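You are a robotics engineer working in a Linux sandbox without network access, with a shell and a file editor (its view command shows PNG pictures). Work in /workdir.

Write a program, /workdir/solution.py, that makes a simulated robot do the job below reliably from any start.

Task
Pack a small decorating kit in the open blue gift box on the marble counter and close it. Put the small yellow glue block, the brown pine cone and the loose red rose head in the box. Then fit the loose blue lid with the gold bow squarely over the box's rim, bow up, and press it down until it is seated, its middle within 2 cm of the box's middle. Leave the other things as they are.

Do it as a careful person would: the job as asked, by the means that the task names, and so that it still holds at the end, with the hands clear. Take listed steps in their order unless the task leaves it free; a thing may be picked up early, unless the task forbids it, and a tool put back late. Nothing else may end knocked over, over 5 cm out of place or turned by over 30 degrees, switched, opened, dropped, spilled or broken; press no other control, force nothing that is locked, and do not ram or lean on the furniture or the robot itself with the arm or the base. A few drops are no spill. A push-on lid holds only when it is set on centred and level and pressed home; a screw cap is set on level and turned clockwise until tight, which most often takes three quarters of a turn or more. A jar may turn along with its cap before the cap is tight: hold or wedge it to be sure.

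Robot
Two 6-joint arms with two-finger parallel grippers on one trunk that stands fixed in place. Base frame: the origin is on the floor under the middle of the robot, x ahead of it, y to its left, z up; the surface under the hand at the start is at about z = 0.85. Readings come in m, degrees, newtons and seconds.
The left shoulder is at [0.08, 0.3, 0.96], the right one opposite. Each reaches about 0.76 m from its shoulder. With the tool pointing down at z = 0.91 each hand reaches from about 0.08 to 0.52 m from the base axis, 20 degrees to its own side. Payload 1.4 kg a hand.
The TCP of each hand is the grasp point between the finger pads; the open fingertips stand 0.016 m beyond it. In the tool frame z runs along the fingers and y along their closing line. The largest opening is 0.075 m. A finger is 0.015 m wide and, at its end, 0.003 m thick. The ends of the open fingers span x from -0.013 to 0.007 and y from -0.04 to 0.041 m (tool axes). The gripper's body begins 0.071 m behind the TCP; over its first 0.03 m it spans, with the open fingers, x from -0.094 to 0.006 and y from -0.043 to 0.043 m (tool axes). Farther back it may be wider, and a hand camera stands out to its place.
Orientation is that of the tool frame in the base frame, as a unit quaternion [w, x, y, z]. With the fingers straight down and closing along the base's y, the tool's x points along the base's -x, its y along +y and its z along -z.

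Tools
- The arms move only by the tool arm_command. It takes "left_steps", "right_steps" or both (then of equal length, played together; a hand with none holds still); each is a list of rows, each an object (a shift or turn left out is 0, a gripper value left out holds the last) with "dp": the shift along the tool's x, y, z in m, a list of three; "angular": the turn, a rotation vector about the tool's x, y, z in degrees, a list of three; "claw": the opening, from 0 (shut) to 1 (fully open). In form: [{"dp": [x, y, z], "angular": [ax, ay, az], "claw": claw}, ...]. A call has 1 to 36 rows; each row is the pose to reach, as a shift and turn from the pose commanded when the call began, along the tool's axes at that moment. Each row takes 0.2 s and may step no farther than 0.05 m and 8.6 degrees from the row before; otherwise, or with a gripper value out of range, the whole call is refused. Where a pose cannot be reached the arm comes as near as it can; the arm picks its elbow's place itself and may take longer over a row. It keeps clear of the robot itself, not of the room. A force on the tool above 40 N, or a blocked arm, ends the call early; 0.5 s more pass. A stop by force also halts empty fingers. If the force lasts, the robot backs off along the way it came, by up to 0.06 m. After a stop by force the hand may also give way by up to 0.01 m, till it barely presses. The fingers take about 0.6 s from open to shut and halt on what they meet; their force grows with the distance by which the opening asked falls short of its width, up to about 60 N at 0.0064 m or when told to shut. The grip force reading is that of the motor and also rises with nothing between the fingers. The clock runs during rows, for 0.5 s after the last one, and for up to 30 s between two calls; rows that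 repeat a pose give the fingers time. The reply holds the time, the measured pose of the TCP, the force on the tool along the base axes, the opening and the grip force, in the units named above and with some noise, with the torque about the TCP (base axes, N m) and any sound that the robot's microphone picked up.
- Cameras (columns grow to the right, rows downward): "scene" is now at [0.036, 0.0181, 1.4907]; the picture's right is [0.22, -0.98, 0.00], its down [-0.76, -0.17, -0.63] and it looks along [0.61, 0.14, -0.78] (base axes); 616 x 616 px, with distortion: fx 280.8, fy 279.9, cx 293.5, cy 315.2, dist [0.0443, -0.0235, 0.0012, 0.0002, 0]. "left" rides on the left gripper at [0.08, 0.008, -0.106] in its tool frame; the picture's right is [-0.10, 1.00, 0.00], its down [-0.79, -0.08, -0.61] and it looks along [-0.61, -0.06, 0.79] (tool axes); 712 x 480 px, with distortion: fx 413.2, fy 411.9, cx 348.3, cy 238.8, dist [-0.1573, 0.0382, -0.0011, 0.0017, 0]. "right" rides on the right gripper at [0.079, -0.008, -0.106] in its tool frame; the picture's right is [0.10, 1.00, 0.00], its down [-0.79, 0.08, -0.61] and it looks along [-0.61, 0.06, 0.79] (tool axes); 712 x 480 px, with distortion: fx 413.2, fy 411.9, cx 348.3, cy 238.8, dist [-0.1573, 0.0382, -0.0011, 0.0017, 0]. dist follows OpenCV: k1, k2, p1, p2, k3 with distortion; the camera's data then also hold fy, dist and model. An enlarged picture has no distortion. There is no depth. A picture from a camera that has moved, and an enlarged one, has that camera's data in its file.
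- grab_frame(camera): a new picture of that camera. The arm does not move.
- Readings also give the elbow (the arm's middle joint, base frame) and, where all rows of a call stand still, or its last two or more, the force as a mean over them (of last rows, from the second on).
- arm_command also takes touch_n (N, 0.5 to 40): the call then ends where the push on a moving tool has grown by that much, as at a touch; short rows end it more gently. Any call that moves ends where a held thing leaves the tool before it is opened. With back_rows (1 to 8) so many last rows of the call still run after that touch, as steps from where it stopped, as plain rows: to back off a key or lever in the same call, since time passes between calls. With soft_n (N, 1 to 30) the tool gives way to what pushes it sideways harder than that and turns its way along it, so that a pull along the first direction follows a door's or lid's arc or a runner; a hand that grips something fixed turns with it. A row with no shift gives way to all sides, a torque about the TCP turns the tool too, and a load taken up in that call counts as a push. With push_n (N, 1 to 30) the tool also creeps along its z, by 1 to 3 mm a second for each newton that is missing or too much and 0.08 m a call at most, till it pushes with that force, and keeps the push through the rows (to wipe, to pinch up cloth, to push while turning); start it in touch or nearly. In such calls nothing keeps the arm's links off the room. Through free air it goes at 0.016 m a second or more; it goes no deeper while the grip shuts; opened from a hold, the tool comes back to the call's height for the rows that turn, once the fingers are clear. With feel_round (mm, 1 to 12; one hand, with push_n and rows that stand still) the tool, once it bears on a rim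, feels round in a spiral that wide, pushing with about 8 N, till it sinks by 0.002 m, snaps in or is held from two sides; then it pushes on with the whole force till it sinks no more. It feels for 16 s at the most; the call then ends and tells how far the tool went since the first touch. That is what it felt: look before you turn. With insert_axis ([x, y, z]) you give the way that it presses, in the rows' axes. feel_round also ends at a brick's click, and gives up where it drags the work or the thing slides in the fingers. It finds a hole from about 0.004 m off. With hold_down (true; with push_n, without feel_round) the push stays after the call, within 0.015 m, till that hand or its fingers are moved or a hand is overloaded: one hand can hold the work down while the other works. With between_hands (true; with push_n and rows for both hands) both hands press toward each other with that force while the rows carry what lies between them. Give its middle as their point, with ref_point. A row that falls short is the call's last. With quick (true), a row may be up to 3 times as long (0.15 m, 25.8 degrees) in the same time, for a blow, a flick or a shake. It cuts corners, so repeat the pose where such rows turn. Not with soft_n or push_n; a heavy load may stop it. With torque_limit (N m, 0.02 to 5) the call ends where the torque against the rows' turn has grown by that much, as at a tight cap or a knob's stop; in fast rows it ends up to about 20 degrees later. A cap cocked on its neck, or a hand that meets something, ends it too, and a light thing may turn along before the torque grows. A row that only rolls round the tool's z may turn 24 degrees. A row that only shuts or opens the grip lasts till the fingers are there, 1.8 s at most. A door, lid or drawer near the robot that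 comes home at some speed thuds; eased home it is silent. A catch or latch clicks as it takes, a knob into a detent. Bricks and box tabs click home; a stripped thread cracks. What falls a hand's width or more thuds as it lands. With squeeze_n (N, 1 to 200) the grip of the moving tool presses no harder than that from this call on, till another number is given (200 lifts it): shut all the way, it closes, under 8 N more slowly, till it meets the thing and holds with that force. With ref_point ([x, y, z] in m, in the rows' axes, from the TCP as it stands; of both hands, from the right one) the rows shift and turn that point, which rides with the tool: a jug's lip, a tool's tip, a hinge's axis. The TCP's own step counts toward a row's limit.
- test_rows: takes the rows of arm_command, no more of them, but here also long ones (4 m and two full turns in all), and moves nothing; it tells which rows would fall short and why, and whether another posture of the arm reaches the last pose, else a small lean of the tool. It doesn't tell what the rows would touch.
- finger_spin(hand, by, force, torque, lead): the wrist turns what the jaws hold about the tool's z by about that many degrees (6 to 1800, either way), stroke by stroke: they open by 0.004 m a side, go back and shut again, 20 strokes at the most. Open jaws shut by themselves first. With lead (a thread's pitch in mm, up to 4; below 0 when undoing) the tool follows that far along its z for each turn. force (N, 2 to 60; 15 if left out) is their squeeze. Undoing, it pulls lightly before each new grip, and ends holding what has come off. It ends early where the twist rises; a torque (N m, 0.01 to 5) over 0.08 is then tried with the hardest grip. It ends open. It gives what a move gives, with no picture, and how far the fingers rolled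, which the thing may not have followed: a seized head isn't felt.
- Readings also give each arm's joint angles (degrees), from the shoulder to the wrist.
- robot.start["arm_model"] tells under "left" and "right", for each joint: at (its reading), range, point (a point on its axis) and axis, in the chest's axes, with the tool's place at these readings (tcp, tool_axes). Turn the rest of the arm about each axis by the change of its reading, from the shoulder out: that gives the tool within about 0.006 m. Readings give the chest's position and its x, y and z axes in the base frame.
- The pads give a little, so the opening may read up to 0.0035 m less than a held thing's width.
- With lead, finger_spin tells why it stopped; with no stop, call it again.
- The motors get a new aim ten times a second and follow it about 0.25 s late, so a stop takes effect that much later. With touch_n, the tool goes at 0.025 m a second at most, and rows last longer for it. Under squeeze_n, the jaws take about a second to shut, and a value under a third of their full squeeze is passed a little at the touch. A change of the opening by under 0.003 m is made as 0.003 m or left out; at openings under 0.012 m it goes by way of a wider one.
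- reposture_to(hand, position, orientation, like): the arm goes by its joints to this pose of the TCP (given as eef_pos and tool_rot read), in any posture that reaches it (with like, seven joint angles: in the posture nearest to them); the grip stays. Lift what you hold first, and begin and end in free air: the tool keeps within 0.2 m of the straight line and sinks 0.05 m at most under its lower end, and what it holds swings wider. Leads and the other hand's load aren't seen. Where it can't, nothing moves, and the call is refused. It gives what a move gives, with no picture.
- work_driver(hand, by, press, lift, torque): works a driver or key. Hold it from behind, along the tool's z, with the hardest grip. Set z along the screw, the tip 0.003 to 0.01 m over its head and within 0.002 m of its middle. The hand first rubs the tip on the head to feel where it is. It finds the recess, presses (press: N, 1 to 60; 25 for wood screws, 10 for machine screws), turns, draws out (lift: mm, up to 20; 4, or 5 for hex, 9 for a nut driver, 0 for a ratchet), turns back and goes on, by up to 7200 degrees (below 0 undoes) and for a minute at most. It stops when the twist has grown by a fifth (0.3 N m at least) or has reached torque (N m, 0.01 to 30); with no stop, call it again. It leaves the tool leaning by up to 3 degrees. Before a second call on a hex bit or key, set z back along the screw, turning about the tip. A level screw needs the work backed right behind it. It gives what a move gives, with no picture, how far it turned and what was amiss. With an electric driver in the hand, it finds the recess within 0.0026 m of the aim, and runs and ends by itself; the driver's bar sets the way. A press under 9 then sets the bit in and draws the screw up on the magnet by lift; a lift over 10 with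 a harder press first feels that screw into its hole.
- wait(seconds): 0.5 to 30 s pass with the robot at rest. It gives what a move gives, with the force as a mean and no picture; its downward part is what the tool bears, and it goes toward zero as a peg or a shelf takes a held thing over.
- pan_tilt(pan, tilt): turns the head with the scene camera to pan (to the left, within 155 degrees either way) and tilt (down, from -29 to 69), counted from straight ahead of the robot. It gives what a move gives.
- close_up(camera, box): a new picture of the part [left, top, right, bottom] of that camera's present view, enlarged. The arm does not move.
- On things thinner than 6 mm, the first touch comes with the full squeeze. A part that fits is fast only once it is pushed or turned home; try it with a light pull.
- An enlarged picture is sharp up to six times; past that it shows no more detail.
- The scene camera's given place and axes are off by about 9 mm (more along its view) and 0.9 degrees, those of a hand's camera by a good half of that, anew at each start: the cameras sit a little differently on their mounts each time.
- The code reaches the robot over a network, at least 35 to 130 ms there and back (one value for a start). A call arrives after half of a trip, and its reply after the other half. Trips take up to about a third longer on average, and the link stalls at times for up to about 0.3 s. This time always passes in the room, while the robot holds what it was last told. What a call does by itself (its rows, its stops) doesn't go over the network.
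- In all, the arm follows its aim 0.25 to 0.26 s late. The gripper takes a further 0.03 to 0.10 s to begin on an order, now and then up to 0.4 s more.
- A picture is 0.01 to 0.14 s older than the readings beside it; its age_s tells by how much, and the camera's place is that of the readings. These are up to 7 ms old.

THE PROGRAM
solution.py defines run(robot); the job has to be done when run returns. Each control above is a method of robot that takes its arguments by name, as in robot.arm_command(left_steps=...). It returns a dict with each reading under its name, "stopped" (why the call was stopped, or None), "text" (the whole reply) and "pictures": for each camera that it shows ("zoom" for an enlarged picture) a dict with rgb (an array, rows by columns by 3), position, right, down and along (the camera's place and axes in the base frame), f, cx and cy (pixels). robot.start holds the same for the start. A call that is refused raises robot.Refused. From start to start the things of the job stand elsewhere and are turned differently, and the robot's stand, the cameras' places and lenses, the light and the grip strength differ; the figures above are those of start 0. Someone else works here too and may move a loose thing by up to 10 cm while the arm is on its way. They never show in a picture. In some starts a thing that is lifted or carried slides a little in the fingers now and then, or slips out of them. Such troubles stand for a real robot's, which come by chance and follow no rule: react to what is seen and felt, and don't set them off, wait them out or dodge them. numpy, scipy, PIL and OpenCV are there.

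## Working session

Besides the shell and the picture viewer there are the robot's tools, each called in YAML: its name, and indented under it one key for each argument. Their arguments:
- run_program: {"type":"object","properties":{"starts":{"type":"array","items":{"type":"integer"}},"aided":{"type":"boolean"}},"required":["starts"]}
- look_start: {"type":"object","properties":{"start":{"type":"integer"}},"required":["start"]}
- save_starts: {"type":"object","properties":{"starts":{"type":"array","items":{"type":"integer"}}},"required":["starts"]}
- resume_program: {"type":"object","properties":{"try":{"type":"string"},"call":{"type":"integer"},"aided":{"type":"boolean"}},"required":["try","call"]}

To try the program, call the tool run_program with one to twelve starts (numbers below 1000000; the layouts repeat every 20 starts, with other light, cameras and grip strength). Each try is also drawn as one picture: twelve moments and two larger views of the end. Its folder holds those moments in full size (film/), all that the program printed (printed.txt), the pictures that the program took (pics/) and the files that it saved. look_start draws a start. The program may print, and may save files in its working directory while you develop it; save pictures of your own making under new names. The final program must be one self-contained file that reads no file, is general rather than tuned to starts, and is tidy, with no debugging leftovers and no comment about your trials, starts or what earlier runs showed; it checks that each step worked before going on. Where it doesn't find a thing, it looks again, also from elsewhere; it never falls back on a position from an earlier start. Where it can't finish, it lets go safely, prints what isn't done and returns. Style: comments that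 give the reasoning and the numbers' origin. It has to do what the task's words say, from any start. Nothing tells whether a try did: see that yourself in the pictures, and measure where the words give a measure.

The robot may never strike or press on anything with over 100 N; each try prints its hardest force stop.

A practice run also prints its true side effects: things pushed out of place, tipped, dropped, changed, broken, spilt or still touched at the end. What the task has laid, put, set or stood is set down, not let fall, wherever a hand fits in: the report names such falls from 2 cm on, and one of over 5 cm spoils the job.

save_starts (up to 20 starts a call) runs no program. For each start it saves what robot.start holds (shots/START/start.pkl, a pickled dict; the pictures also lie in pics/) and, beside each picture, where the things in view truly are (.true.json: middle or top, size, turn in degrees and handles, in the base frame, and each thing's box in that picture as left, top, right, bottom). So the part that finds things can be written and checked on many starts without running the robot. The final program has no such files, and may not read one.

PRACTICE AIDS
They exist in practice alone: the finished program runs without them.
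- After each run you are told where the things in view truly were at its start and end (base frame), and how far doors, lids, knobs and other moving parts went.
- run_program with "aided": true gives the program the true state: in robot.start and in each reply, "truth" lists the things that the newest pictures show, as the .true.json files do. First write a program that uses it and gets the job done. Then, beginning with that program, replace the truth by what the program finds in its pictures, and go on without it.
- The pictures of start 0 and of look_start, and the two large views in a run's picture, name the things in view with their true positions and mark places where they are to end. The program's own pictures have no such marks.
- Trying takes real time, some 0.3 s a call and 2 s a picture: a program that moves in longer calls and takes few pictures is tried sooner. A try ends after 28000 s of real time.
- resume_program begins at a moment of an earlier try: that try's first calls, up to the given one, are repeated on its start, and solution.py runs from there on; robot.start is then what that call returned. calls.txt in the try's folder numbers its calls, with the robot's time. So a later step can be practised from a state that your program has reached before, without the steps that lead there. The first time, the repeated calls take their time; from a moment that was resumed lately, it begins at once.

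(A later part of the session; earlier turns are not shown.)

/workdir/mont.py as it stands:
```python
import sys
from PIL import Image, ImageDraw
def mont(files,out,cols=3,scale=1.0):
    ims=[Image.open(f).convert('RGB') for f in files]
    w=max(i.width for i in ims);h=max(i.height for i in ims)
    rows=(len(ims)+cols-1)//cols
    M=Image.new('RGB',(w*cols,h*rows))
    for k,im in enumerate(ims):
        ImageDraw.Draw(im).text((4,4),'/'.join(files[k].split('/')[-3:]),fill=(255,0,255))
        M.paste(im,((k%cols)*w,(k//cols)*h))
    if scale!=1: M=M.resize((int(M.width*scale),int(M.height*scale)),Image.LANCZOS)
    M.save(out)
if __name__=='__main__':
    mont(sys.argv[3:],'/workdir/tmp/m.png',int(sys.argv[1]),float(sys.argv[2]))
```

View /workdir/tmp/m.png

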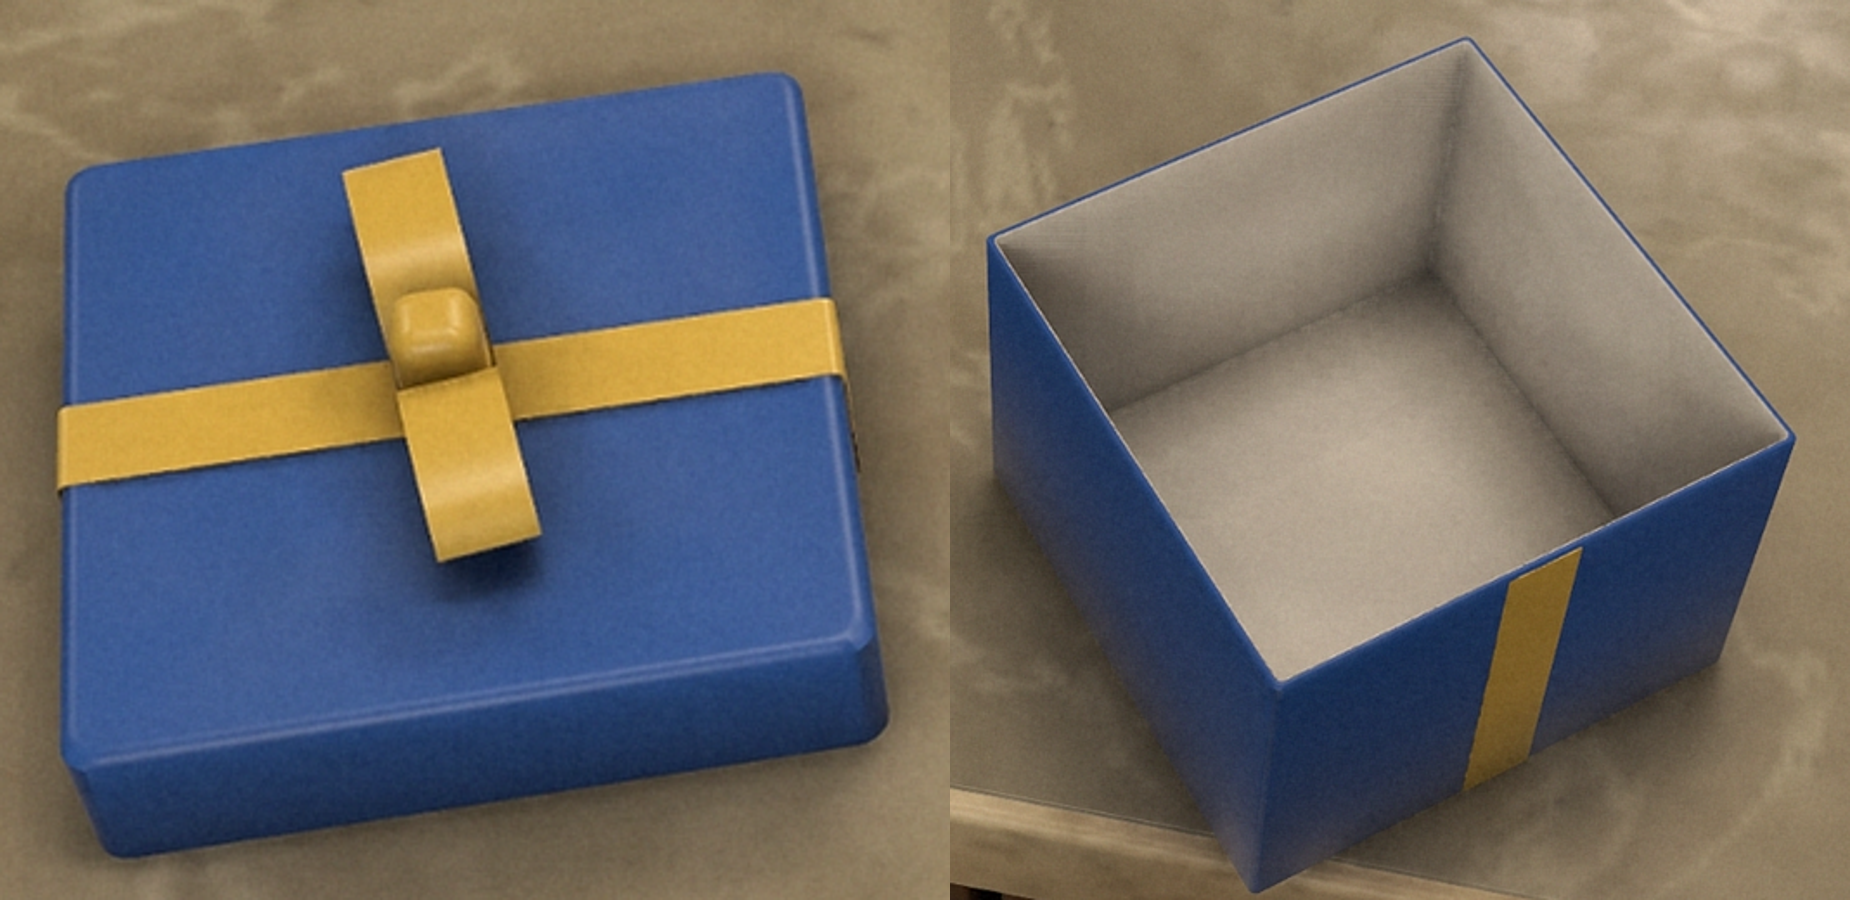

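```bash
cd /workdir; cat > src/a_head.py <<'EOF'
import cv2
import numpy as np
from scipy.optimize import least_squares
from scipy.spatial.transform import Rotation

UP = np.array([0.0, 0.0, 1.0])
DOWN_TOOL = np.diag([-1.0, 1.0, -1.0])   # fingers straight down, closing along y


def turn(axis, angle):
    """Rotation matrices about a coordinate axis (0, 1 or 2), for one angle or many (rad)."""
    angle = np.asarray(angle, float)
    i, j = (axis + 1) % 3, (axis + 2) % 3
    out = np.zeros(angle.shape + (3, 3))
    out[..., axis, axis] = 1.0
    out[..., i, i] = out[..., j, j] = np.cos(angle)
    out[..., j, i] = np.sin(angle)
    out[..., i, j] = -np.sin(angle)
    return out


def frame(rot=np.eye(3), pos=np.zeros(3)):
    """4 x 4 poses from rotations and positions (one or many of either)."""
    rot, pos = np.asarray(rot, float), np.asarray(pos, float)
    out = np.zeros(np.broadcast_shapes(rot.shape[:-2], pos.shape[:-1]) + (4, 4))
    out[..., :3, :3] = rot
    out[..., :3, 3] = pos
    out[..., 3, 3] = 1.0
    return out


def inverse(pose):
    rot = np.swapaxes(pose[..., :3, :3], -1, -2)
    return frame(rot, -(rot @ pose[..., :3, 3:])[..., 0])


def carry(pose, points):
    """Points (n x 3) of a pose's own frame, in the outer frame; for one pose or many."""
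    return np.asarray(points) @ np.swapaxes(pose[..., :3, :3], -1, -2) + pose[..., None, :3, 3]


def shifted(pose, shift):
    return frame(pose[..., :3, :3], pose[..., :3, 3] + shift)


def rot_of(vector):
    return Rotation.from_rotvec(vector).as_matrix()


def vector_of(rot):
    return Rotation.from_matrix(rot).as_rotvec()


def nudged(pose, step):
    """The pose shifted by step[:3] and turned about its own origin by step[3:] (outer axes)."""
    return frame(rot_of(step[3:]) @ pose[:3, :3], pose[:3, 3] + step[:3])


def difference(goal, pose):
    """The step for which nudged(pose, step) is the goal."""
    return np.r_[goal[:3, 3] - pose[:3, 3], vector_of(goal[:3, :3] @ pose[:3, :3].T)]


def yaw_of(pose):
    return np.arctan2(pose[1, 0], pose[0, 0])


def norm(vector):
    return np.linalg.norm(vector, axis=-1)
EOF
cat > src/b_kin.py <<'EOF'


# ---------------------------------------------------------------- arm geometry

class Linkage:
    """Closed-form kinematics of one arm, with the lengths taken from the robot's arm model.

    The arm is a turntable, three parallel pitch joints and a two-joint wrist. A posture is
    (azimuth, upper arm from upright, forearm from upright, lean of the hand outward from
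    straight down, sideways swing of the hand, roll), in radians.
    """

    def __init__(self, start, side):
        model = start["arm_model"][side]
        point, axis = np.array(model["point"]), np.array(model["axis"])
        at, self.range = np.radians(model["at"]), np.radians(model["range"])
        self.base = np.array(start["chest position"]) + [point[0, 0], point[0, 1], point[1, 2]]
        self.offset = norm(point[1, :2] - point[0, :2])
        self.upper, self.fore = norm(point[3] - point[1]), norm(point[4] - point[3])
        bend = np.arccos((point[3] - point[1]) @ (point[4] - point[3]) / self.upper / self.fore)
        self.straight = at[3] - bend              # the elbow's reading when it is stretched
        wrist = point[6] + axis[6] * ((point[5] - point[6]) @ axis[6])
        self.neck = norm(wrist - point[4])
        self.wrist = np.array(model["tool_axes"]) @ (wrist - model["tcp"]) * [1, 0, 1]

    def posture(self, pose):
        """Postures for tool poses, and the room (rad) left to the nearest joint limit."""
        rot = pose[..., :3, :3]
        wrist = pose[..., :3, 3] + rot @ self.wrist - self.base
        azimuth = np.arctan2(wrist[..., 1], wrist[..., 0])
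        local = turn(2, -azimuth) @ rot @ DOWN_TOOL
        lean = -np.arctan2(local[..., 0, 2], local[..., 2, 2])
        swing = -np.arcsin(np.clip(local[..., 1, 2], -1, 1))
        roll = np.arctan2(local[..., 1, 0], local[..., 1, 1])
        out = norm(wrist[..., :2]) - self.offset - self.neck * np.sin(lean)
        up = wrist[..., 2] + self.neck * np.cos(lean)
        cosine = (out**2 + up**2 - self.upper**2 - self.fore**2) / (2 * self.upper * self.fore)
        bend = np.arccos(np.clip(cosine, -1, 1))
        upper = np.arctan2(out, up) - np.arctan2(self.fore * np.sin(bend),
                                                 self.upper + self.fore * np.cos(bend))
        pitch = np.pi - lean - upper - bend - self.straight
        # Near the stretched elbow the joints race for a small move of the hand, so the
        # last 15 degrees of it count as out of range.
        room = np.min([bend - np.radians(15) - np.maximum(cosine - 1, 0),
                       self.range[3, 1] - self.straight - bend,
                       self.range[4, 1] - abs(pitch), self.range[6, 1] - abs(roll),
                       np.radians(60) - abs(swing)], axis=0)
        return np.stack([azimuth, upper, upper + bend, lean, swing, roll], -1), room

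    def joints(self, posture):
        """Places of the elbow, the wrist's pitch joint and the wrist's centre."""
        azimuth, upper, fore, lean = np.moveaxis(posture[..., :4], -1, 0)
        out = np.stack([np.cos(azimuth), np.sin(azimuth), 0 * azimuth], -1)

        def link(length, angle):
            return length * (np.sin(angle)[..., None] * out + np.cos(angle)[..., None] * UP)

        elbow = self.base + self.offset * out + link(self.upper, upper)
        pitch = elbow + link(self.fore, fore)
        return elbow, pitch, pitch + link(self.neck, np.pi - lean)

    def pose(self, posture):
        azimuth, _, _, lean, swing, roll = np.moveaxis(posture, -1, 0)
        rot = turn(2, azimuth) @ turn(1, -lean) @ turn(0, swing) @ turn(2, roll) @ DOWN_TOOL
        return frame(rot, self.joints(posture)[2] - rot @ self.wrist)

    def aim(self, point, lean, swing, roll):
        """Tool poses at a point, with the wrist's angles counted from the arm's own plane."""
        local = turn(1, -np.asarray(lean)) @ turn(0, swing) @ turn(2, roll) @ DOWN_TOOL
        away = np.asarray(point, float) - self.base
        aside = (local @ self.wrist)[..., 1]
        azimuth = np.arctan2(away[..., 1], away[..., 0]) + np.arcsin(aside / norm(away[..., :2]))
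        return frame(turn(2, azimuth) @ local, point)
EOF
cat > tmp/t1.py <<'EOF'
exec(open('/workdir/src/a_head.py').read()+open('/workdir/src/b_kin.py').read())
import pickle
for s in (0,1,7,17):
  st=pickle.load(open(f'/workdir/shots/{s}/start.pkl','rb'))
  for h in ('left','right'):
    L=Linkage(st,h)
    q=st[h+'_tool_rot']; T=frame(Rotation.from_quat([q[1],q[2],q[3],q[0]]).as_matrix(),st[h+'_eef_pos'])
    p,room=L.posture(T)
    print(np.round([*L.base,L.offset,L.upper,L.fore,np.degrees(L.straight),L.neck,*L.wrist],4),np.degrees(p).round(1),st[h+'_joint angles'],abs(L.pose(p)-T).max().round(6))
T=L.aim([0.5,0,0.9],0.4,0.2,1.0); print(np.degrees(L.posture(T)[0]),np.degrees([.4,.2,1]))
EOF
python3 tmp/t1.py
```

```text
[ 0.06    0.3001  0.96    0.02    0.264   0.2523 13.763   0.0739 -0.044
  0.     -0.1663] [ 2.000e-01  7.800e+00  1.123e+02  8.000e-01  5.000e-01 -1.000e-01] [-0.3, 7.8, 0.0, 118.2, 53.2, 90.4, -0.2] 0.0
[ 0.06   -0.2999  0.96    0.02    0.264   0.2522 13.7482  0.0739 -0.044
 -0.     -0.1663] [ -0.3  26.8 106.4   0.2   0.2   0.3] [-0.3, 26.8, 0.0, 93.3, 59.8, 89.8, -0.3] 0.0
[ 0.0597  0.3     0.9599  0.02    0.264   0.2522 13.7499  0.0739 -0.044
 -0.     -0.1663] [  0.2  26.7 106.    0.2  -0.5  -0.3] [-0.2, 26.7, 0.0, 93.1, 60.0, 89.5, -0.3] 0.0
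[ 0.0597 -0.3     0.9599  0.02    0.264   0.2522 13.759   0.074  -0.044
 -0.     -0.1663] [-2.000e-01  2.680e+01  1.062e+02 -1.000e-01  3.000e-01  3.000e-01] [-0.3, 26.7, 0.0, 93.3, 60.0, 89.6, -0.3] 0.0
[ 0.0599  0.2999  0.96    0.02    0.264   0.2522 13.7782  0.0741 -0.044
 -0.     -0.1663] [  0.3  26.7 106.1   0.2   0.5  -0.3] [-0.2, 26.7, 0.0, 93.3, 59.8, 90.5, -0.3] 0.0
[ 0.0599 -0.3001  0.96    0.02    0.264   0.2522 13.7568  0.074  -0.044
 -0.     -0.1663] [4.000e-01 7.900e+00 1.125e+02 1.000e-01 3.000e-01 2.000e-01] [0.3, 7.9, 0.0, 118.4, 53.6, 89.6, -0.3] 0.0
[ 0.06    0.3     0.9601  0.02    0.2639  0.2522 13.7752  0.074  -0.044
  0.     -0.1663] [  0.2  26.5 106.    0.5   0.3  -0.2] [-0.2, 26.6, 0.0, 93.2, 59.9, 90.3, -0.2] 0.0
[ 0.06   -0.3     0.9601  0.02    0.264   0.2522 13.7867  0.074  -0.0439
 -0.     -0.1663] [ -0.3  26.9 106.3  -0.    0.2   0.3] [-0.3, 26.8, 0.0, 93.3, 59.9, 89.8, -0.2] 0.0
[34.62712428 45.17664938 92.6942086  22.91831181 11.4591559  57.29577951] [22.91831181 11.4591559  57.29577951]
```

```bash
cd /workdir; cat > src/dev_log.py <<'EOF'


# ---- development logger
import pickle as _pk
class Logged:
    def __init__(self, robot):
        self._r = robot; self.Refused = robot.Refused; self.start = robot.start
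        self.log = [("start", {}, self._slim(robot.start))]; self.n = 0
    def _slim(self, r):
        r = dict(r); r["pictures"] = {k: {a: b for a, b in p.items() if a != "rgb"} for k, p in r.get("pictures", {}).items()}
        return r
    def __getattr__(self, name):
        def call(**kw):
            r = getattr(self._r, name)(**kw)
            self.n += 1
            self.log.append((name, kw, self._slim(r)))
            return r
        return call
    def note(self, key, value):
        self.log[-1][2].setdefault("notes", {})[key] = value
    def save(self):
        _pk.dump(self.log, open("log.pkl", "wb"))
EOF
cat > tmp/collect.py <<'EOF'

class Arm:
    def __init__(s, robot, side):
        s.robot, s.side = robot, side
        s.link = Linkage(robot.start, side)
        s.read(robot.start); s.cmd = s.pose.copy()
        p = robot.start['pictures'][side]
        s.eye = inverse(s.pose) @ frame(np.stack([p['right'], p['down'], p['along']], 1), p['position'])
    def read(s, r):
        q = r[s.side+'_tool_rot']
        s.pose = frame(Rotation.from_quat([q[1],q[2],q[3],q[0]]).as_matrix(), r[s.side+'_eef_pos'])
    def rows(s, poses, claw=None, **kw):
        for k in range(0, len(poses), 36):
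            part = poses[k:k+36]
            rows = []
            for T in part:
                d = inverse(s.cmd) @ T
                row = {'dp': d[:3,3].tolist(), 'angular': np.degrees(vector_of(d[:3,:3])).tolist()}
                if claw is not None: row['claw'] = claw
                rows.append(row)
            r = s.robot.arm_command(**{s.side+'_steps': rows}, **kw)
            s.read(r); s.cmd = part[-1]
            if r['stopped'] or 'reach' in r['text']:
                print('STOP', r['stopped'], [l for l in r['text'].split('\n') if 'reach' in l]); s.cmd = s.pose.copy()
        s.robot.note('cmd', (s.side, s.cmd))
        return r
    def line(s, T, **kw):
        d = difference(T, s.cmd); n = int(max(norm(d[:3])/0.025, norm(d[3:])/0.1))+1
        return s.rows([nudged(s.cmd, d*(i+1)/n) for i in range(n)], **kw)
    def joint(s, T):
        a, b = s.link.posture(s.cmd)[0], s.link.posture(T)[0]
        for n in range(2, 100):
            P = s.link.pose(a + np.linspace(0,1,n+1)[:,None]*(b-a))
            D = np.array([difference(P[i+1],P[i]) for i in range(n)])
            if norm(D[:,:3]).max()<0.035 and norm(D[:,3:]).max()<0.13: break
        return s.rows(list(P[1:]))

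def run(robot):
    robot = Logged(robot)
    tr = {t['name']: t for t in robot.start['truth']}
    arms = {h: Arm(robot, h) for h in ('left','right')}
    park = {}
    for h, sg in (('left',1),('right',-1)):
        a = arms[h]
        a.line(shifted(a.cmd,[-0.03,0,0.12]))
        park[h] = a.link.aim([0.30, sg*0.50, 1.10], 0.5, 0, 0)
        a.joint(park[h])
    robot.pan_tilt(pan=0, tilt=50)
    pic = robot.grab_frame(camera='scene')['pictures']['scene']
    def zoom(P,w):
        d=np.array(P)-pic['position']; z=d@pic['along']
        u,v=pic['cx']+pic['f']*(d@pic['right'])/z, pic['cy']+pic['f']*(d@pic['down'])/z
        robot.close_up(camera='scene',box=[int(u-w),int(v-w),int(u+w),int(v+w)])
    zoom(tr['box lid']['centre'],52); zoom(tr['gift box']['centre'],52); zoom([0.53,-0.17,0.87],80)
    rng = np.random.default_rng(int(tr['gift box']['centre'][0]*1000))
    for h in ('left','right'):
        a = arms[h]; n = 0
        for k in range(20000):
            tgt = np.array(tr['box lid' if h=='left' and n<6 else 'gift box']['centre'])
            T = a.link.aim(tgt, rng.uniform(0,0.9), rng.uniform(-.4,.4), rng.uniform(-2,2))
            E = T @ a.eye
            T = shifted(T, tgt - (E[:3,3] + (E[:3,2]-0.15*E[:3,1])*rng.uniform(0.22,0.35)))
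            po, room = a.link.posture(T)
            if room < 0.05: continue
            p0 = a.link.posture(a.cmd)[0]
            P = a.link.pose(p0 + np.linspace(0,1,20)[:,None]*(po-p0))
            pts = carry(P, [[0,.04,.016],[0,-.04,.016],[.1,0,-.09],[-.1,.05,-.07],[-.1,-.05,-.07]])
            if pts[...,2].min() < 0.99: continue
            a.joint(T); robot.grab_frame(camera=h); n += 1
            if n in (3,):
                for c in (0.5, 0.0, 1.0):
                    a.rows([a.cmd]*5, claw=c)
                    if c<1: robot.grab_frame(camera=h)
            if n in (4, 9):
                pic = robot.grab_frame(camera='scene')['pictures']['scene']
                zoom(carry(T,[[0,0,-0.08]])[0],85)
            if n >= (10 if h=='left' else 8): break
        a.joint(shifted(a.cmd,[-0.03,0,0.03])); a.joint(park[h])
    robot.save()
EOF
cat src/a_head.py src/b_kin.py src/dev_log.py tmp/collect.py > solution.py
```

```text
(no output)
```

run_program:
  starts: [0,17,10]
  aided: true

```text
start 0: the program ran to its end; ended at 88 s after 65 calls; force stops 0; side effects: none; picture: runs/003_start0/film.png
truly, at the start (base frame, m): glue block middle [0.378, -0.189, 0.861], turned -106.0 degrees; gift box middle [0.434, 0.029, 0.898], turned -51.0 degrees; pine cone middle [0.533, -0.15, 0.878], turned 80.0 degrees; rose head middle [0.575, -0.233, 0.867], turned 114.0 degrees; box lid middle [0.483, 0.289, 0.876], turned 22.0 degrees; fern bunch middle [0.52, -0.582, 0.894], turned -90.0 degrees; rose petal middle [0.622, 0.453, 0.852], turned -100.0 degrees; fallen leaf middle [0.691, -0.059, 0.852], turned 60.0 degrees; fallen leaf middle [0.639, 0.057, 0.852], turned -90.0 degrees; fallen leaf middle [0.69, 0.035, 0.852], turned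 -40.0 degrees
truly, at the end (base frame, m): glue block middle [0.378, -0.189, 0.861], turned -106.0 degrees; gift box middle [0.434, 0.029, 0.898], turned -51.0 degrees; pine cone middle [0.533, -0.15, 0.878], turned 80.0 degrees; rose head middle [0.575, -0.233, 0.867], turned 114.0 degrees; box lid middle [0.483, 0.289, 0.876], turned 22.0 degrees; rose petal middle [0.366, -0.613, 0.851], turned 110.0 degrees; fern bunch middle [0.52, -0.582, 0.894], turned -90.0 degrees; dye pail middle [0.479, -0.737, 0.925], turned -90.0 degrees; rose petal middle [0.622, 0.453, 0.852], turned -100.0 degrees; bouquet in orange paper middle [0.076, -0.862, 1.093], turned -90.0 degrees
truly, parts that move: blue tape dispenser roll turns from 0 (shut) to 360 (open) degrees: -0 at the start, -0 to -0 on the way, -0 at the end

start 17: the program ran to its end; ended at 74 s after 65 calls; force stops 0; side effects: none; picture: runs/003_start17/film.png
truly, at the start (base frame, m): glue block middle [0.504, -0.196, 0.861], turned 50.0 degrees; gift box middle [0.642, -0.047, 0.898], turned 94.0 degrees; pine cone middle [0.652, -0.165, 0.878], turned -126.0 degrees; rose head middle [0.617, -0.241, 0.867], turned 69.0 degrees; box lid middle [0.639, 0.144, 0.876], turned 166.0 degrees; fern bunch middle [0.62, -0.582, 0.894], turned -90.0 degrees; fallen leaf middle [0.739, 0.057, 0.852], turned -90.0 degrees
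truly, at the end (base frame, m): glue block middle [0.504, -0.196, 0.861], turned 50.0 degrees; gift box middle [0.642, -0.047, 0.898], turned 94.0 degrees; pine cone middle [0.652, -0.165, 0.878], turned -126.0 degrees; rose head middle [0.617, -0.241, 0.867], turned 69.0 degrees; box lid middle [0.639, 0.144, 0.876], turned 166.0 degrees; rose petal middle [0.466, -0.613, 0.851], turned 110.0 degrees; bouquet in orange paper middle [0.176, -0.862, 1.093], turned -90.0 degrees; dye pail middle [0.579, -0.737, 0.925], turned -90.0 degrees; fern bunch middle [0.62, -0.582, 0.894], turned -90.0 degrees
truly, parts that move: blue tape dispenser roll turns from 0 (shut) to 360 (open) degrees: -0 at the start, -0 to -0 on the way, -0 at the end; blue small tape dispenser roll turns from 0 (shut) to 360 (open) degrees: -0 at the start, -0 to -0 on the way, -0 at the end

start 10: the program ran to its end; ended at 87 s after 65 calls; force stops 0; side effects: none; picture: runs/003_start10/film.png
truly, at the start (base frame, m): glue block middle [0.423, -0.195, 0.861], turned -144.0 degrees; gift box middle [0.502, -0.032, 0.898], turned 140.0 degrees; pine cone middle [0.534, -0.184, 0.878], turned 37.0 degrees; rose head middle [0.479, -0.261, 0.867], turned -89.0 degrees; box lid middle [0.583, 0.167, 0.876], turned -78.0 degrees; fern bunch middle [0.57, -0.582, 0.894], turned -90.0 degrees; fallen leaf middle [0.689, 0.057, 0.852], turned -90.0 degrees; fallen leaf middle [0.741, -0.059, 0.852], turned 60.0 degrees; fallen leaf middle [0.74, 0.035, 0.852], turned -40.0 degrees
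truly, at the end (base frame, m): glue block middle [0.423, -0.195, 0.861], turned -144.0 degrees; gift box middle [0.502, -0.032, 0.898], turned 140.0 degrees; pine cone middle [0.534, -0.184, 0.878], turned 37.0 degrees; rose head middle [0.479, -0.261, 0.867], turned -89.0 degrees; box lid middle [0.583, 0.167, 0.876], turned -78.0 degrees; rose petal middle [0.416, -0.613, 0.851], turned 110.0 degrees; fern bunch middle [0.57, -0.582, 0.894], turned -90.0 degrees; dye pail middle [0.529, -0.737, 0.925], turned -90.0 degrees; bouquet in orange paper middle [0.126, -0.862, 1.093], turned -90.0 degrees
truly, parts that move: blue tape dispenser roll turns from 0 (shut) to 360 (open) degrees: -0 at the start, -0 to -0 on the way, -0 at the end
```

```bash
ls /workdir/runs
```

```text
002_start0
003_start0
003_start10
003_start17
```

```bash
cd /workdir/runs/003_start17; cat printed.txt; ls pics/*.png | tr '\n' ' '; python3 /workdir/mont.py 5 0.55 $(ls pics/*_left.png pics/*_right.png pics/*zoom.png | sort | tail -n +3)
```

```text
pics/000_left.png pics/000_right.png pics/000_scene.png pics/007_scene.png pics/008_zoom.png pics/009_zoom.png pics/010_zoom.png pics/012_left.png pics/014_left.png pics/017_left.png pics/019_left.png pics/021_left.png pics/025_left.png pics/026_scene.png pics/027_zoom.png pics/029_left.png pics/031_left.png pics/034_left.png pics/036_left.png pics/038_left.png pics/039_scene.png pics/040_zoom.png pics/042_left.png pics/047_right.png pics/050_right.png pics/052_right.png pics/055_right.png pics/057_right.png pics/060_right.png pics/061_scene.png pics/062_zoom.png pics/064_right.png pics/066_right.png pics/069_right.png pics/071_right.png 
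```

View /workdir/tmp/m.png

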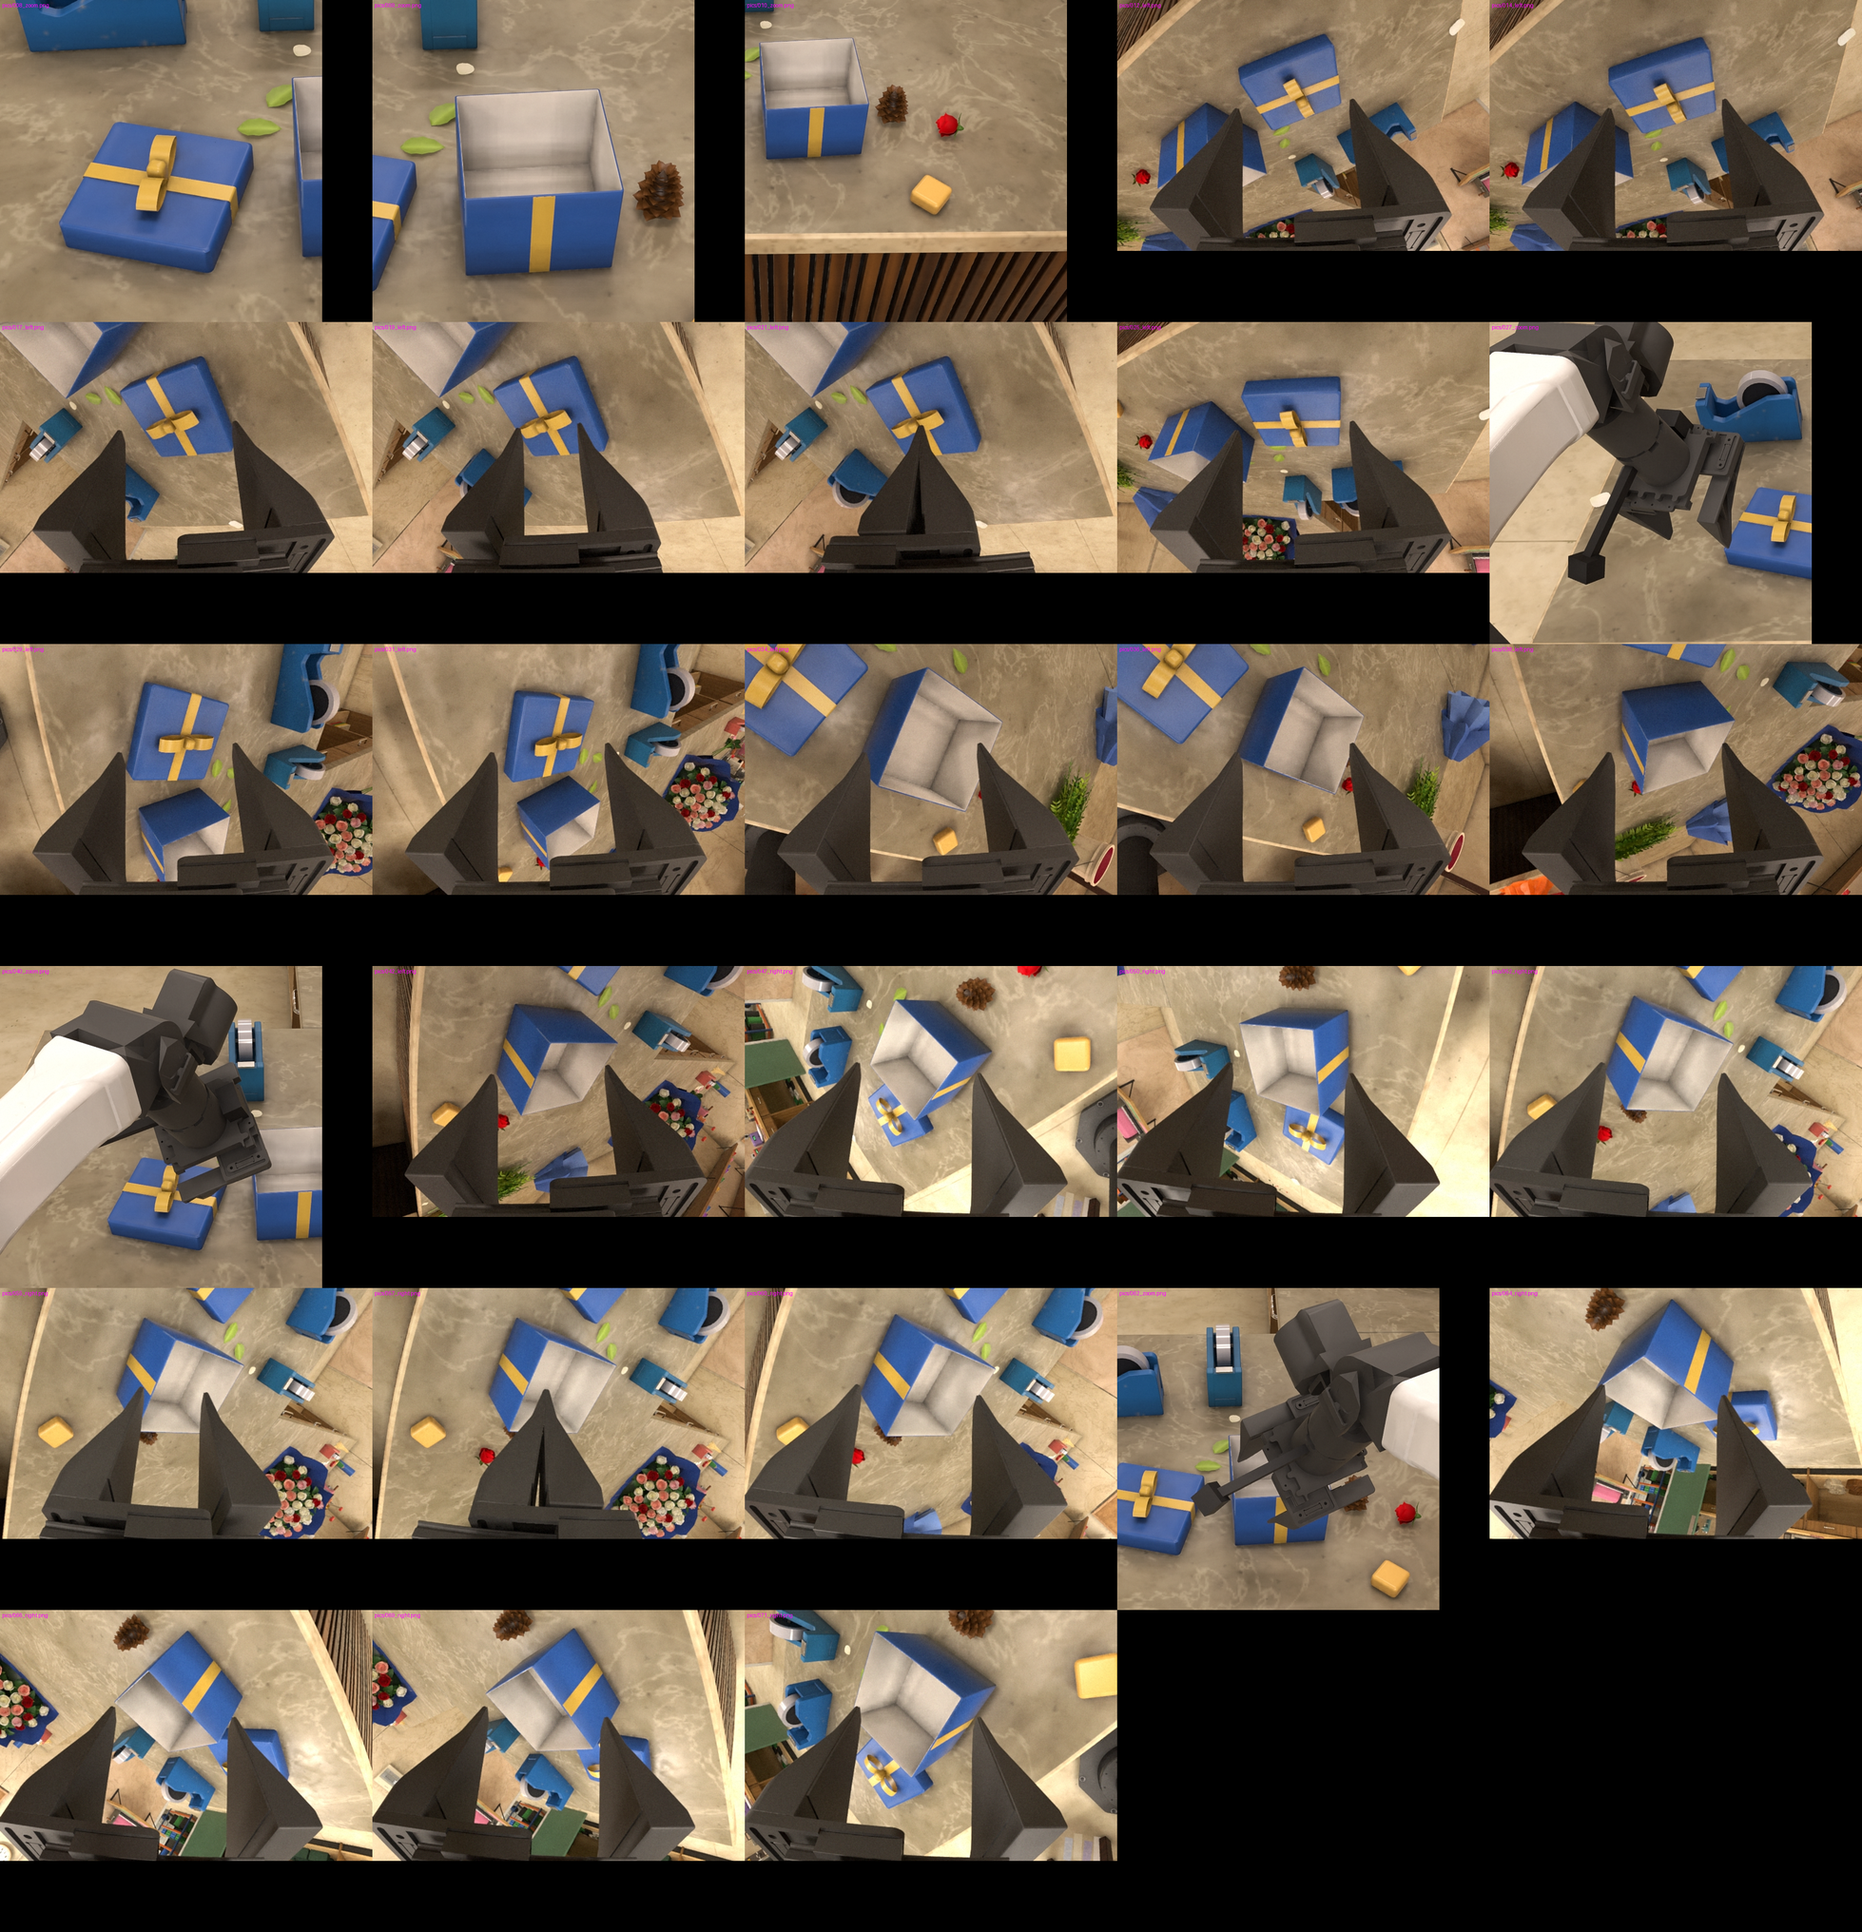

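```bash
cd /workdir; cat > tmp/t2.py <<'EOF'
exec(open('/workdir/src/a_head.py').read()+open('/workdir/src/b_kin.py').read())
import pickle
np.set_printoptions(suppress=True,linewidth=200,precision=2)
for s in (17,10):
  log=pickle.load(open(f'/workdir/runs/003_start{s}/log.pkl','rb'))
  st=log[0][2]; L={h:Linkage(st,h) for h in ('left','right')}
  prev={}
  for name,kw,r in log:
    if 'notes' in r:
        h,cmd=r['notes']['cmd']
        q=r[h+'_tool_rot']; T=frame(Rotation.from_quat([q[1],q[2],q[3],q[0]]).as_matrix(),r[h+'_eef_pos'])
        a,b=L[h].posture(cmd)[0],L[h].posture(T)[0]
        def J(a): return np.array([a[0],a[1],a[2]-a[1],-a[3]-a[2],a[4],a[5]])
        mv=J(a)-prev.get(h,J(a)); prev[h]=J(a)
        if s==17 or h=='left': print(h[0],'err mm',1000*difference(T,cmd)[:3].round(4),'joint err',np.degrees(J(b)-J(a)),'move',np.degrees(mv).round(0),r[h+'_force'])
EOF
python3 tmp/t2.py | head -48
cat > tmp/t3.py <<'EOF'
import json,numpy as np,cv2
from PIL import Image
for s in range(20):
    if s==3: continue
    im=np.array(Image.open(f'/workdir/shots/{s}/pics/000_scene.png').convert('RGB')).astype(float)
    t=json.load(open(f'/workdir/shots/{s}/pics/000_scene.true.json'))['things']
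    out=[]
    for nm in ('glue block','pine cone','rose head'):
        b=[x for x in t if x['name']==nm][0]['box']; u,v=(b[0]+b[2])//2,(b[1]+b[3])//2
        out.append(np.median(im[v-3:v+3,u-3:u+3].reshape(-1,3),0))
    b=[x for x in t if x['name']=='gift box'][0]['box']; c=im[b[1]:b[3],b[0]:b[2]].reshape(-1,3)
    out.append(np.median(c[c[:,2]>c[:,0]*1.3],0)); out.append(np.median(im[b[1]:b[3],b[2]:b[2]+50].reshape(-1,3),0))
    print(s,*[o.astype(int) for o in out])
EOF
python3 tmp/t3.py
```

```text
l err mm [ 0.5  0.9 -5.4] joint err [ 0.16  0.74  0.4  -0.33  0.   -0.04] move [0. 0. 0. 0. 0. 0.] [-0.3, -0.5, -2.9]
l err mm [ 0.5 -0.2 -0.6] joint err [-0.29  0.59 -0.6   0.61  0.37 -0.08] move [ 40. -20.   3. -11.  -0.   0.] [1.2, 0.7, 0.0]
r err mm [-1.2  0.1 -5.3] joint err [-0.05  0.34  0.91 -0.45  0.11 -0.06] move [0. 0. 0. 0. 0. 0.] [-0.2, -0.1, -1.9]
r err mm [-2.  -0.2 -0.9] joint err [-0.14  0.1  -0.03  0.42 -0.21  0.1 ] move [-40. -21.   3. -11.  -0.  -0.] [3.0, -3.0, 5.2]
l err mm [-1.6 -0.4  3.2] joint err [ 0.05 -0.74  0.46 -0.14 -0.42  0.24] move [-62.  44. -45.  11.  14.  -4.] [-1.5, 0.9, -0.5]
l err mm [-1.3 -0.4 -1.2] joint err [-0.27  0.18 -0.04  0.34  0.55  0.38] move [ 4. -1.  4. -4. -6. -2.] [5.0, -2.7, 2.2]
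l err mm [-0.3 -1.1 -6.4] joint err [-0.22  0.98 -0.5   0.57  0.26 -0.26] move [  3.  -8.  15. -13. -12.  79.] [7.5, -3.6, 3.1]
l err mm [-0.5 -0.7 -5.6] joint err [-0.18  0.47  0.24 -0.01  0.25 -0.23] move [0. 0. 0. 0. 0. 0.] [5.8, -2.0, 1.6]
l err mm [-0.5 -0.6 -5.5] joint err [-0.14  0.58  0.03  0.18  0.15 -0.25] move [0. 0. 0. 0. 0. 0.] [3.3, -1.6, 0.0]
l err mm [-0.4 -0.6 -5.3] joint err [-0.09  0.56  0.06  0.16  0.03 -0.02] move [0. 0. 0. 0. 0. 0.] [2.4, -0.7, 0.4]
l err mm [ 1.2 -0.1 -5.3] joint err [-0.09  0.86 -0.22  0.09  0.32  0.15] move [  8.  -4.   4.   3.  -6. -78.] [7.3, -1.3, 2.8]
l err mm [-2.7  1.6  1.8] joint err [ 0.18 -0.58  0.31  0.4  -0.38  0.12] move [-15.   4.  -3.  -5.  29. -55.] [-4.4, 1.6, -1.9]
l err mm [ 0.7 -0.7  1.1] joint err [-0.23  0.3  -0.55  0.27  0.53  0.48] move [  7. -21.  32. -22. -10. -10.] [5.6, -2.1, 2.9]
l err mm [3.3 3.4 1. ] joint err [ 0.44 -0.52  1.14 -1.3  -0.02 -0.08] move [-16.  36. -51.  15.  -3. -38.] [7.2, -4.2, 3.1]
l err mm [-0.1 -3.5 -2.2] joint err [-0.22  0.68 -0.89  0.67 -0.28 -0.15] move [  1. -19.  29. -16.   0.   1.] [5.7, -4.2, 2.2]
l err mm [-0.5 -1.2  4.3] joint err [-0.16 -0.27 -0.34  0.15  0.01 -0.26] move [  4.   7. -17.  20.  -7.  60.] [4.8, -3.0, 3.2]
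l err mm [-1.9 -0.1  4. ] joint err [-0.01 -1.14  1.11 -0.53 -0.53 -0.22] move [-12.   8. -13.  10.  22.  21.] [-9.9, 9.2, -6.6]
l err mm [ 2.1 -1.7 -9.5] joint err [ 0.14  0.89  0.47 -0.49 -0.46 -0.2 ] move [-2. -4. -1.  6.  1.  2.] [-2.4, 3.0, -4.0]
l err mm [ 0.8  1.  -0.5] joint err [-0.16  0.55 -0.51  0.3   0.3  -0.31] move [ 82. -44.  47.  -4. -22.  24.] [2.3, 1.4, 2.2]
r err mm [-1.6 -3.   4.7] joint err [-0.35 -0.84  0.29 -0.01  0.37 -0.33] move [ 63.  21.  -3. -31.  -6.  96.] [-3.8, -2.1, -1.3]
r err mm [-1.5 -0.7  2.9] joint err [-0.07 -0.94  0.9  -0.48  0.31  0.06] move [  8.  17. -32.  28. -13. -42.] [-8.6, -6.7, -7.9]
r err mm [-3.   0.9  4.6] joint err [ 0.39 -0.9   0.56 -0.17 -0.51  0.19] move [  -4.    4.   -6.    1.   19. -146.] [4.4, 2.3, 4.0]
r err mm [-2.7  0.8  4.6] joint err [ 0.37 -0.57 -0.06  0.29 -0.53 -0.06] move [0. 0. 0. 0. 0. 0.] [-2.4, -0.9, -0.4]
r err mm [-2.7  0.9  4.5] joint err [ 0.35 -0.47 -0.23  0.41 -0.42 -0.06] move [0. 0. 0. 0. 0. 0.] [-1.5, -1.7, -0.4]
r err mm [-1.5  0.6  5.3] joint err [ 0.22 -0.08 -1.04  0.73 -0.3   0.03] move [0. 0. 0. 0. 0. 0.] [0.7, 0.4, 0.4]
r err mm [ 1.8 -0.5 -2.8] joint err [-0.21  0.65 -0.54  0.38  0.21 -0.48] move [  2. -10.  22. -15.  -4.   3.] [9.5, 4.2, 4.7]
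r err mm [-1.4  2.8  3.6] joint err [ 0.3  -0.65  0.39 -0.39  0.13 -0.28] move [ -4.   6. -10.   9.  -1. 109.] [2.4, 2.1, 2.6]
r err mm [-1.1 -0.3  0.8] joint err [-0.12 -1.32  1.98 -1.36  0.6   0.31] move [ 11.   1.  -4.   8. -19.  -8.] [-5.9, -4.6, -4.7]
r err mm [-2.6 -0.5  5.4] joint err [ 0.15 -1.23  0.94 -0.37 -0.17 -0.39] move [-2.  1.  2. -5.  3. 10.] [-1.5, 0.9, 1.3]
r err mm [-0.7  1.8 -6.3] joint err [ 0.31  0.74 -0.12  0.33 -0.34 -0.3 ] move [ -6.  -8.  19. -22.  10.  67.] [8.7, 4.6, 2.9]
r err mm [ 3.4  0.4 -4.1] joint err [-0.24  0.65 -0.05 -0.56  0.32  0.26] move [ 2. -6.  1.  5. -1. -2.] [-0.3, -0.6, -1.4]
r err mm [ 2.2 -1.6  0.3] joint err [ 0.4   0.24 -0.17 -0.44 -0.63  0.23] move [-69. -26.  11.  23.  13. -87.] [3.8, -1.4, 3.3]
l err mm [-0.1 -0.4 -4.1] joint err [-0.07  0.52  0.37 -0.2   0.    0.07] move [0. 0. 0. 0. 0. 0.] [-3.5, 0.9, -3.3]
l err mm [-0.   0.6 -1.7] joint err [ 0.03  0.33 -0.03  0.12  0.12  0.02] move [ 40. -21.   3. -11.   0.   0.] [2.8, 1.3, 4.5]
l err mm [-1.3  1.   5.1] joint err [-0.05 -0.73 -0.28  0.42  0.47 -0.  ] move [-44.  13.   7. -17. -20.  52.] [-1.4, 1.0, 0.6]
l err mm [-1.3  0.2  3.8] joint err [ 0.1  -1.14  1.21 -0.82 -0.31 -0.24] move [ -3.  28. -43.  25.   5.  15.] [-12.0, 1.0, -6.5]
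l err mm [-0.1  0.2 -3.6] joint err [ 0.15  0.48 -0.03  0.12 -0.36 -0.36] move [ -5. -16.  30. -24.   8.  30.] [8.6, 0.1, 2.9]
l err mm [-0.1  0.7 -3.9] joint err [ 0.18  0.49 -0.02  0.19 -0.28 -0.25] move [0. 0. 0. 0. 0. 0.] [1.2, 0.7, -1.4]
l err mm [-0.2  0.3 -3.8] joint err [ 0.18  0.6  -0.2   0.34 -0.4  -0.39] move [0. 0. 0. 0. 0. 0.] [0.1, 0.3, -1.2]
l err mm [ 0.1  0.5 -3.7] joint err [ 0.15  0.51 -0.08  0.22 -0.23 -0.06] move [0. 0. 0. 0. 0. 0.] [3.5, -0.5, 0.3]
l err mm [-0.5 -0.3  3.1] joint err [-0.12 -0.51  0.22 -0.26  0.33 -0.43] move [  4.  21. -37.  25.  -6.  19.] [10.2, -2.0, 5.3]
l err mm [ 0.2  0.1 -2.7] joint err [ 0.05  0.75 -0.7   0.77 -0.06  0.72] move [  -6.  -39.   57.  -38.   20. -200.] [7.2, -1.4, 3.3]
l err mm [-0.8 -0.4 -0.2] joint err [-0.31 -0.52  0.66 -0.57  0.44 -0.36] move [  4.   5.  -9.  14. -15. 114.] [-3.5, -0.8, -2.4]
l err mm [-0.5 -0.   2.2] joint err [ 0.04 -0.67  0.64 -0.59 -0.29 -0.25] move [-35.  19. -31.  17.  18.  23.] [-1.3, 2.5, -1.3]
l err mm [ 0.  -0.4 -3. ] joint err [ 0.07  0.67 -0.36  0.43 -0.17  0.3 ] move [ -4. -13.  22. -12.   9. -34.] [4.2, -5.6, 3.2]
l err mm [-1.5  0.1  2.4] joint err [-0.24 -0.75  0.7  -0.48  0.19 -0.5 ] move [  5.  14. -16.   5.  -7.  26.] [-6.9, 7.7, -4.4]
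l err mm [-0.6 -0.3  2.2] joint err [ 0.06 -0.68  0.55 -0.51 -0.4   0.06] move [-8.  2. -8. 11. 10. -7.] [-0.4, 0.3, 0.9]
l err mm [ 0.5 -0.7 -7.1] joint err [ 0.15  0.51  0.82 -0.52 -0.46 -0.43] move [-3. -1. -6.  8.  1.  4.] [-2.0, 5.5, -5.4]
0 [230 175  86] [54 33 17] [149   7   8] [38 53 84] [154 136 105]
1 [254 220 126] [74 49 29] [172  28  26] [ 53  89 151] [183 161 125]
2 [188 139  70] [40 24 13] [92 61 21] [31 51 92] [122 104  82]
4 [255 231 142] [84 53 32] [188  33  26] [ 59  91 151] [194 173 140]
5 [247 207 110] [65 45 23] [183  16  19] [ 42  70 117] [181 167 135]
6 [211 161  89] [45 29 15] [107  49  24] [42 56 86] [135 117  94]
7 [207 150  72] [50 28 12] [131  45  19] [ 46  71 122] [147 123  98]
8 [254 188  96] [67 42 24] [183  17  16] [ 45  72 120] [174 146 114]
9 [248 181  89] [55 31 17] [156  16  15] [ 44  68 113] [160 131  96]
10 [233 179  88] [60 38 19] [94 41 13] [ 50  71 113] [147 127  95]
11 [254 195 104] [63 40 20] [177  16  18] [ 50  83 145] [172 152 123]
12 [235 189 110] [52 35 22] [159  14  17] [ 41  65 114] [150 136 114]
13 [255 217 123] [70 43 22] [197  12  19] [ 66  96 154] [177 155 120]
14 [220 174  90] [50 30 15] [133   4   8] [ 37  65 114] [143 126  99]
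15 [255 209 112] [64 44 25] [150  34  20] [ 51  88 153] [173 154 120]
16 [236 186 106] [56 35 15] [136  23  18] [32 55 93] [154 137 105]
17 [255 210 112] [66 42 25] [194  13  18] [ 49  81 139] [179 155 124]
18 [206 156  80] [51 34 20] [123  10  10] [ 41  63 111] [128 110  86]
19 [213 159  77] [57 36 20] [139  14  13] [ 40  66 112] [156 134 104]
```

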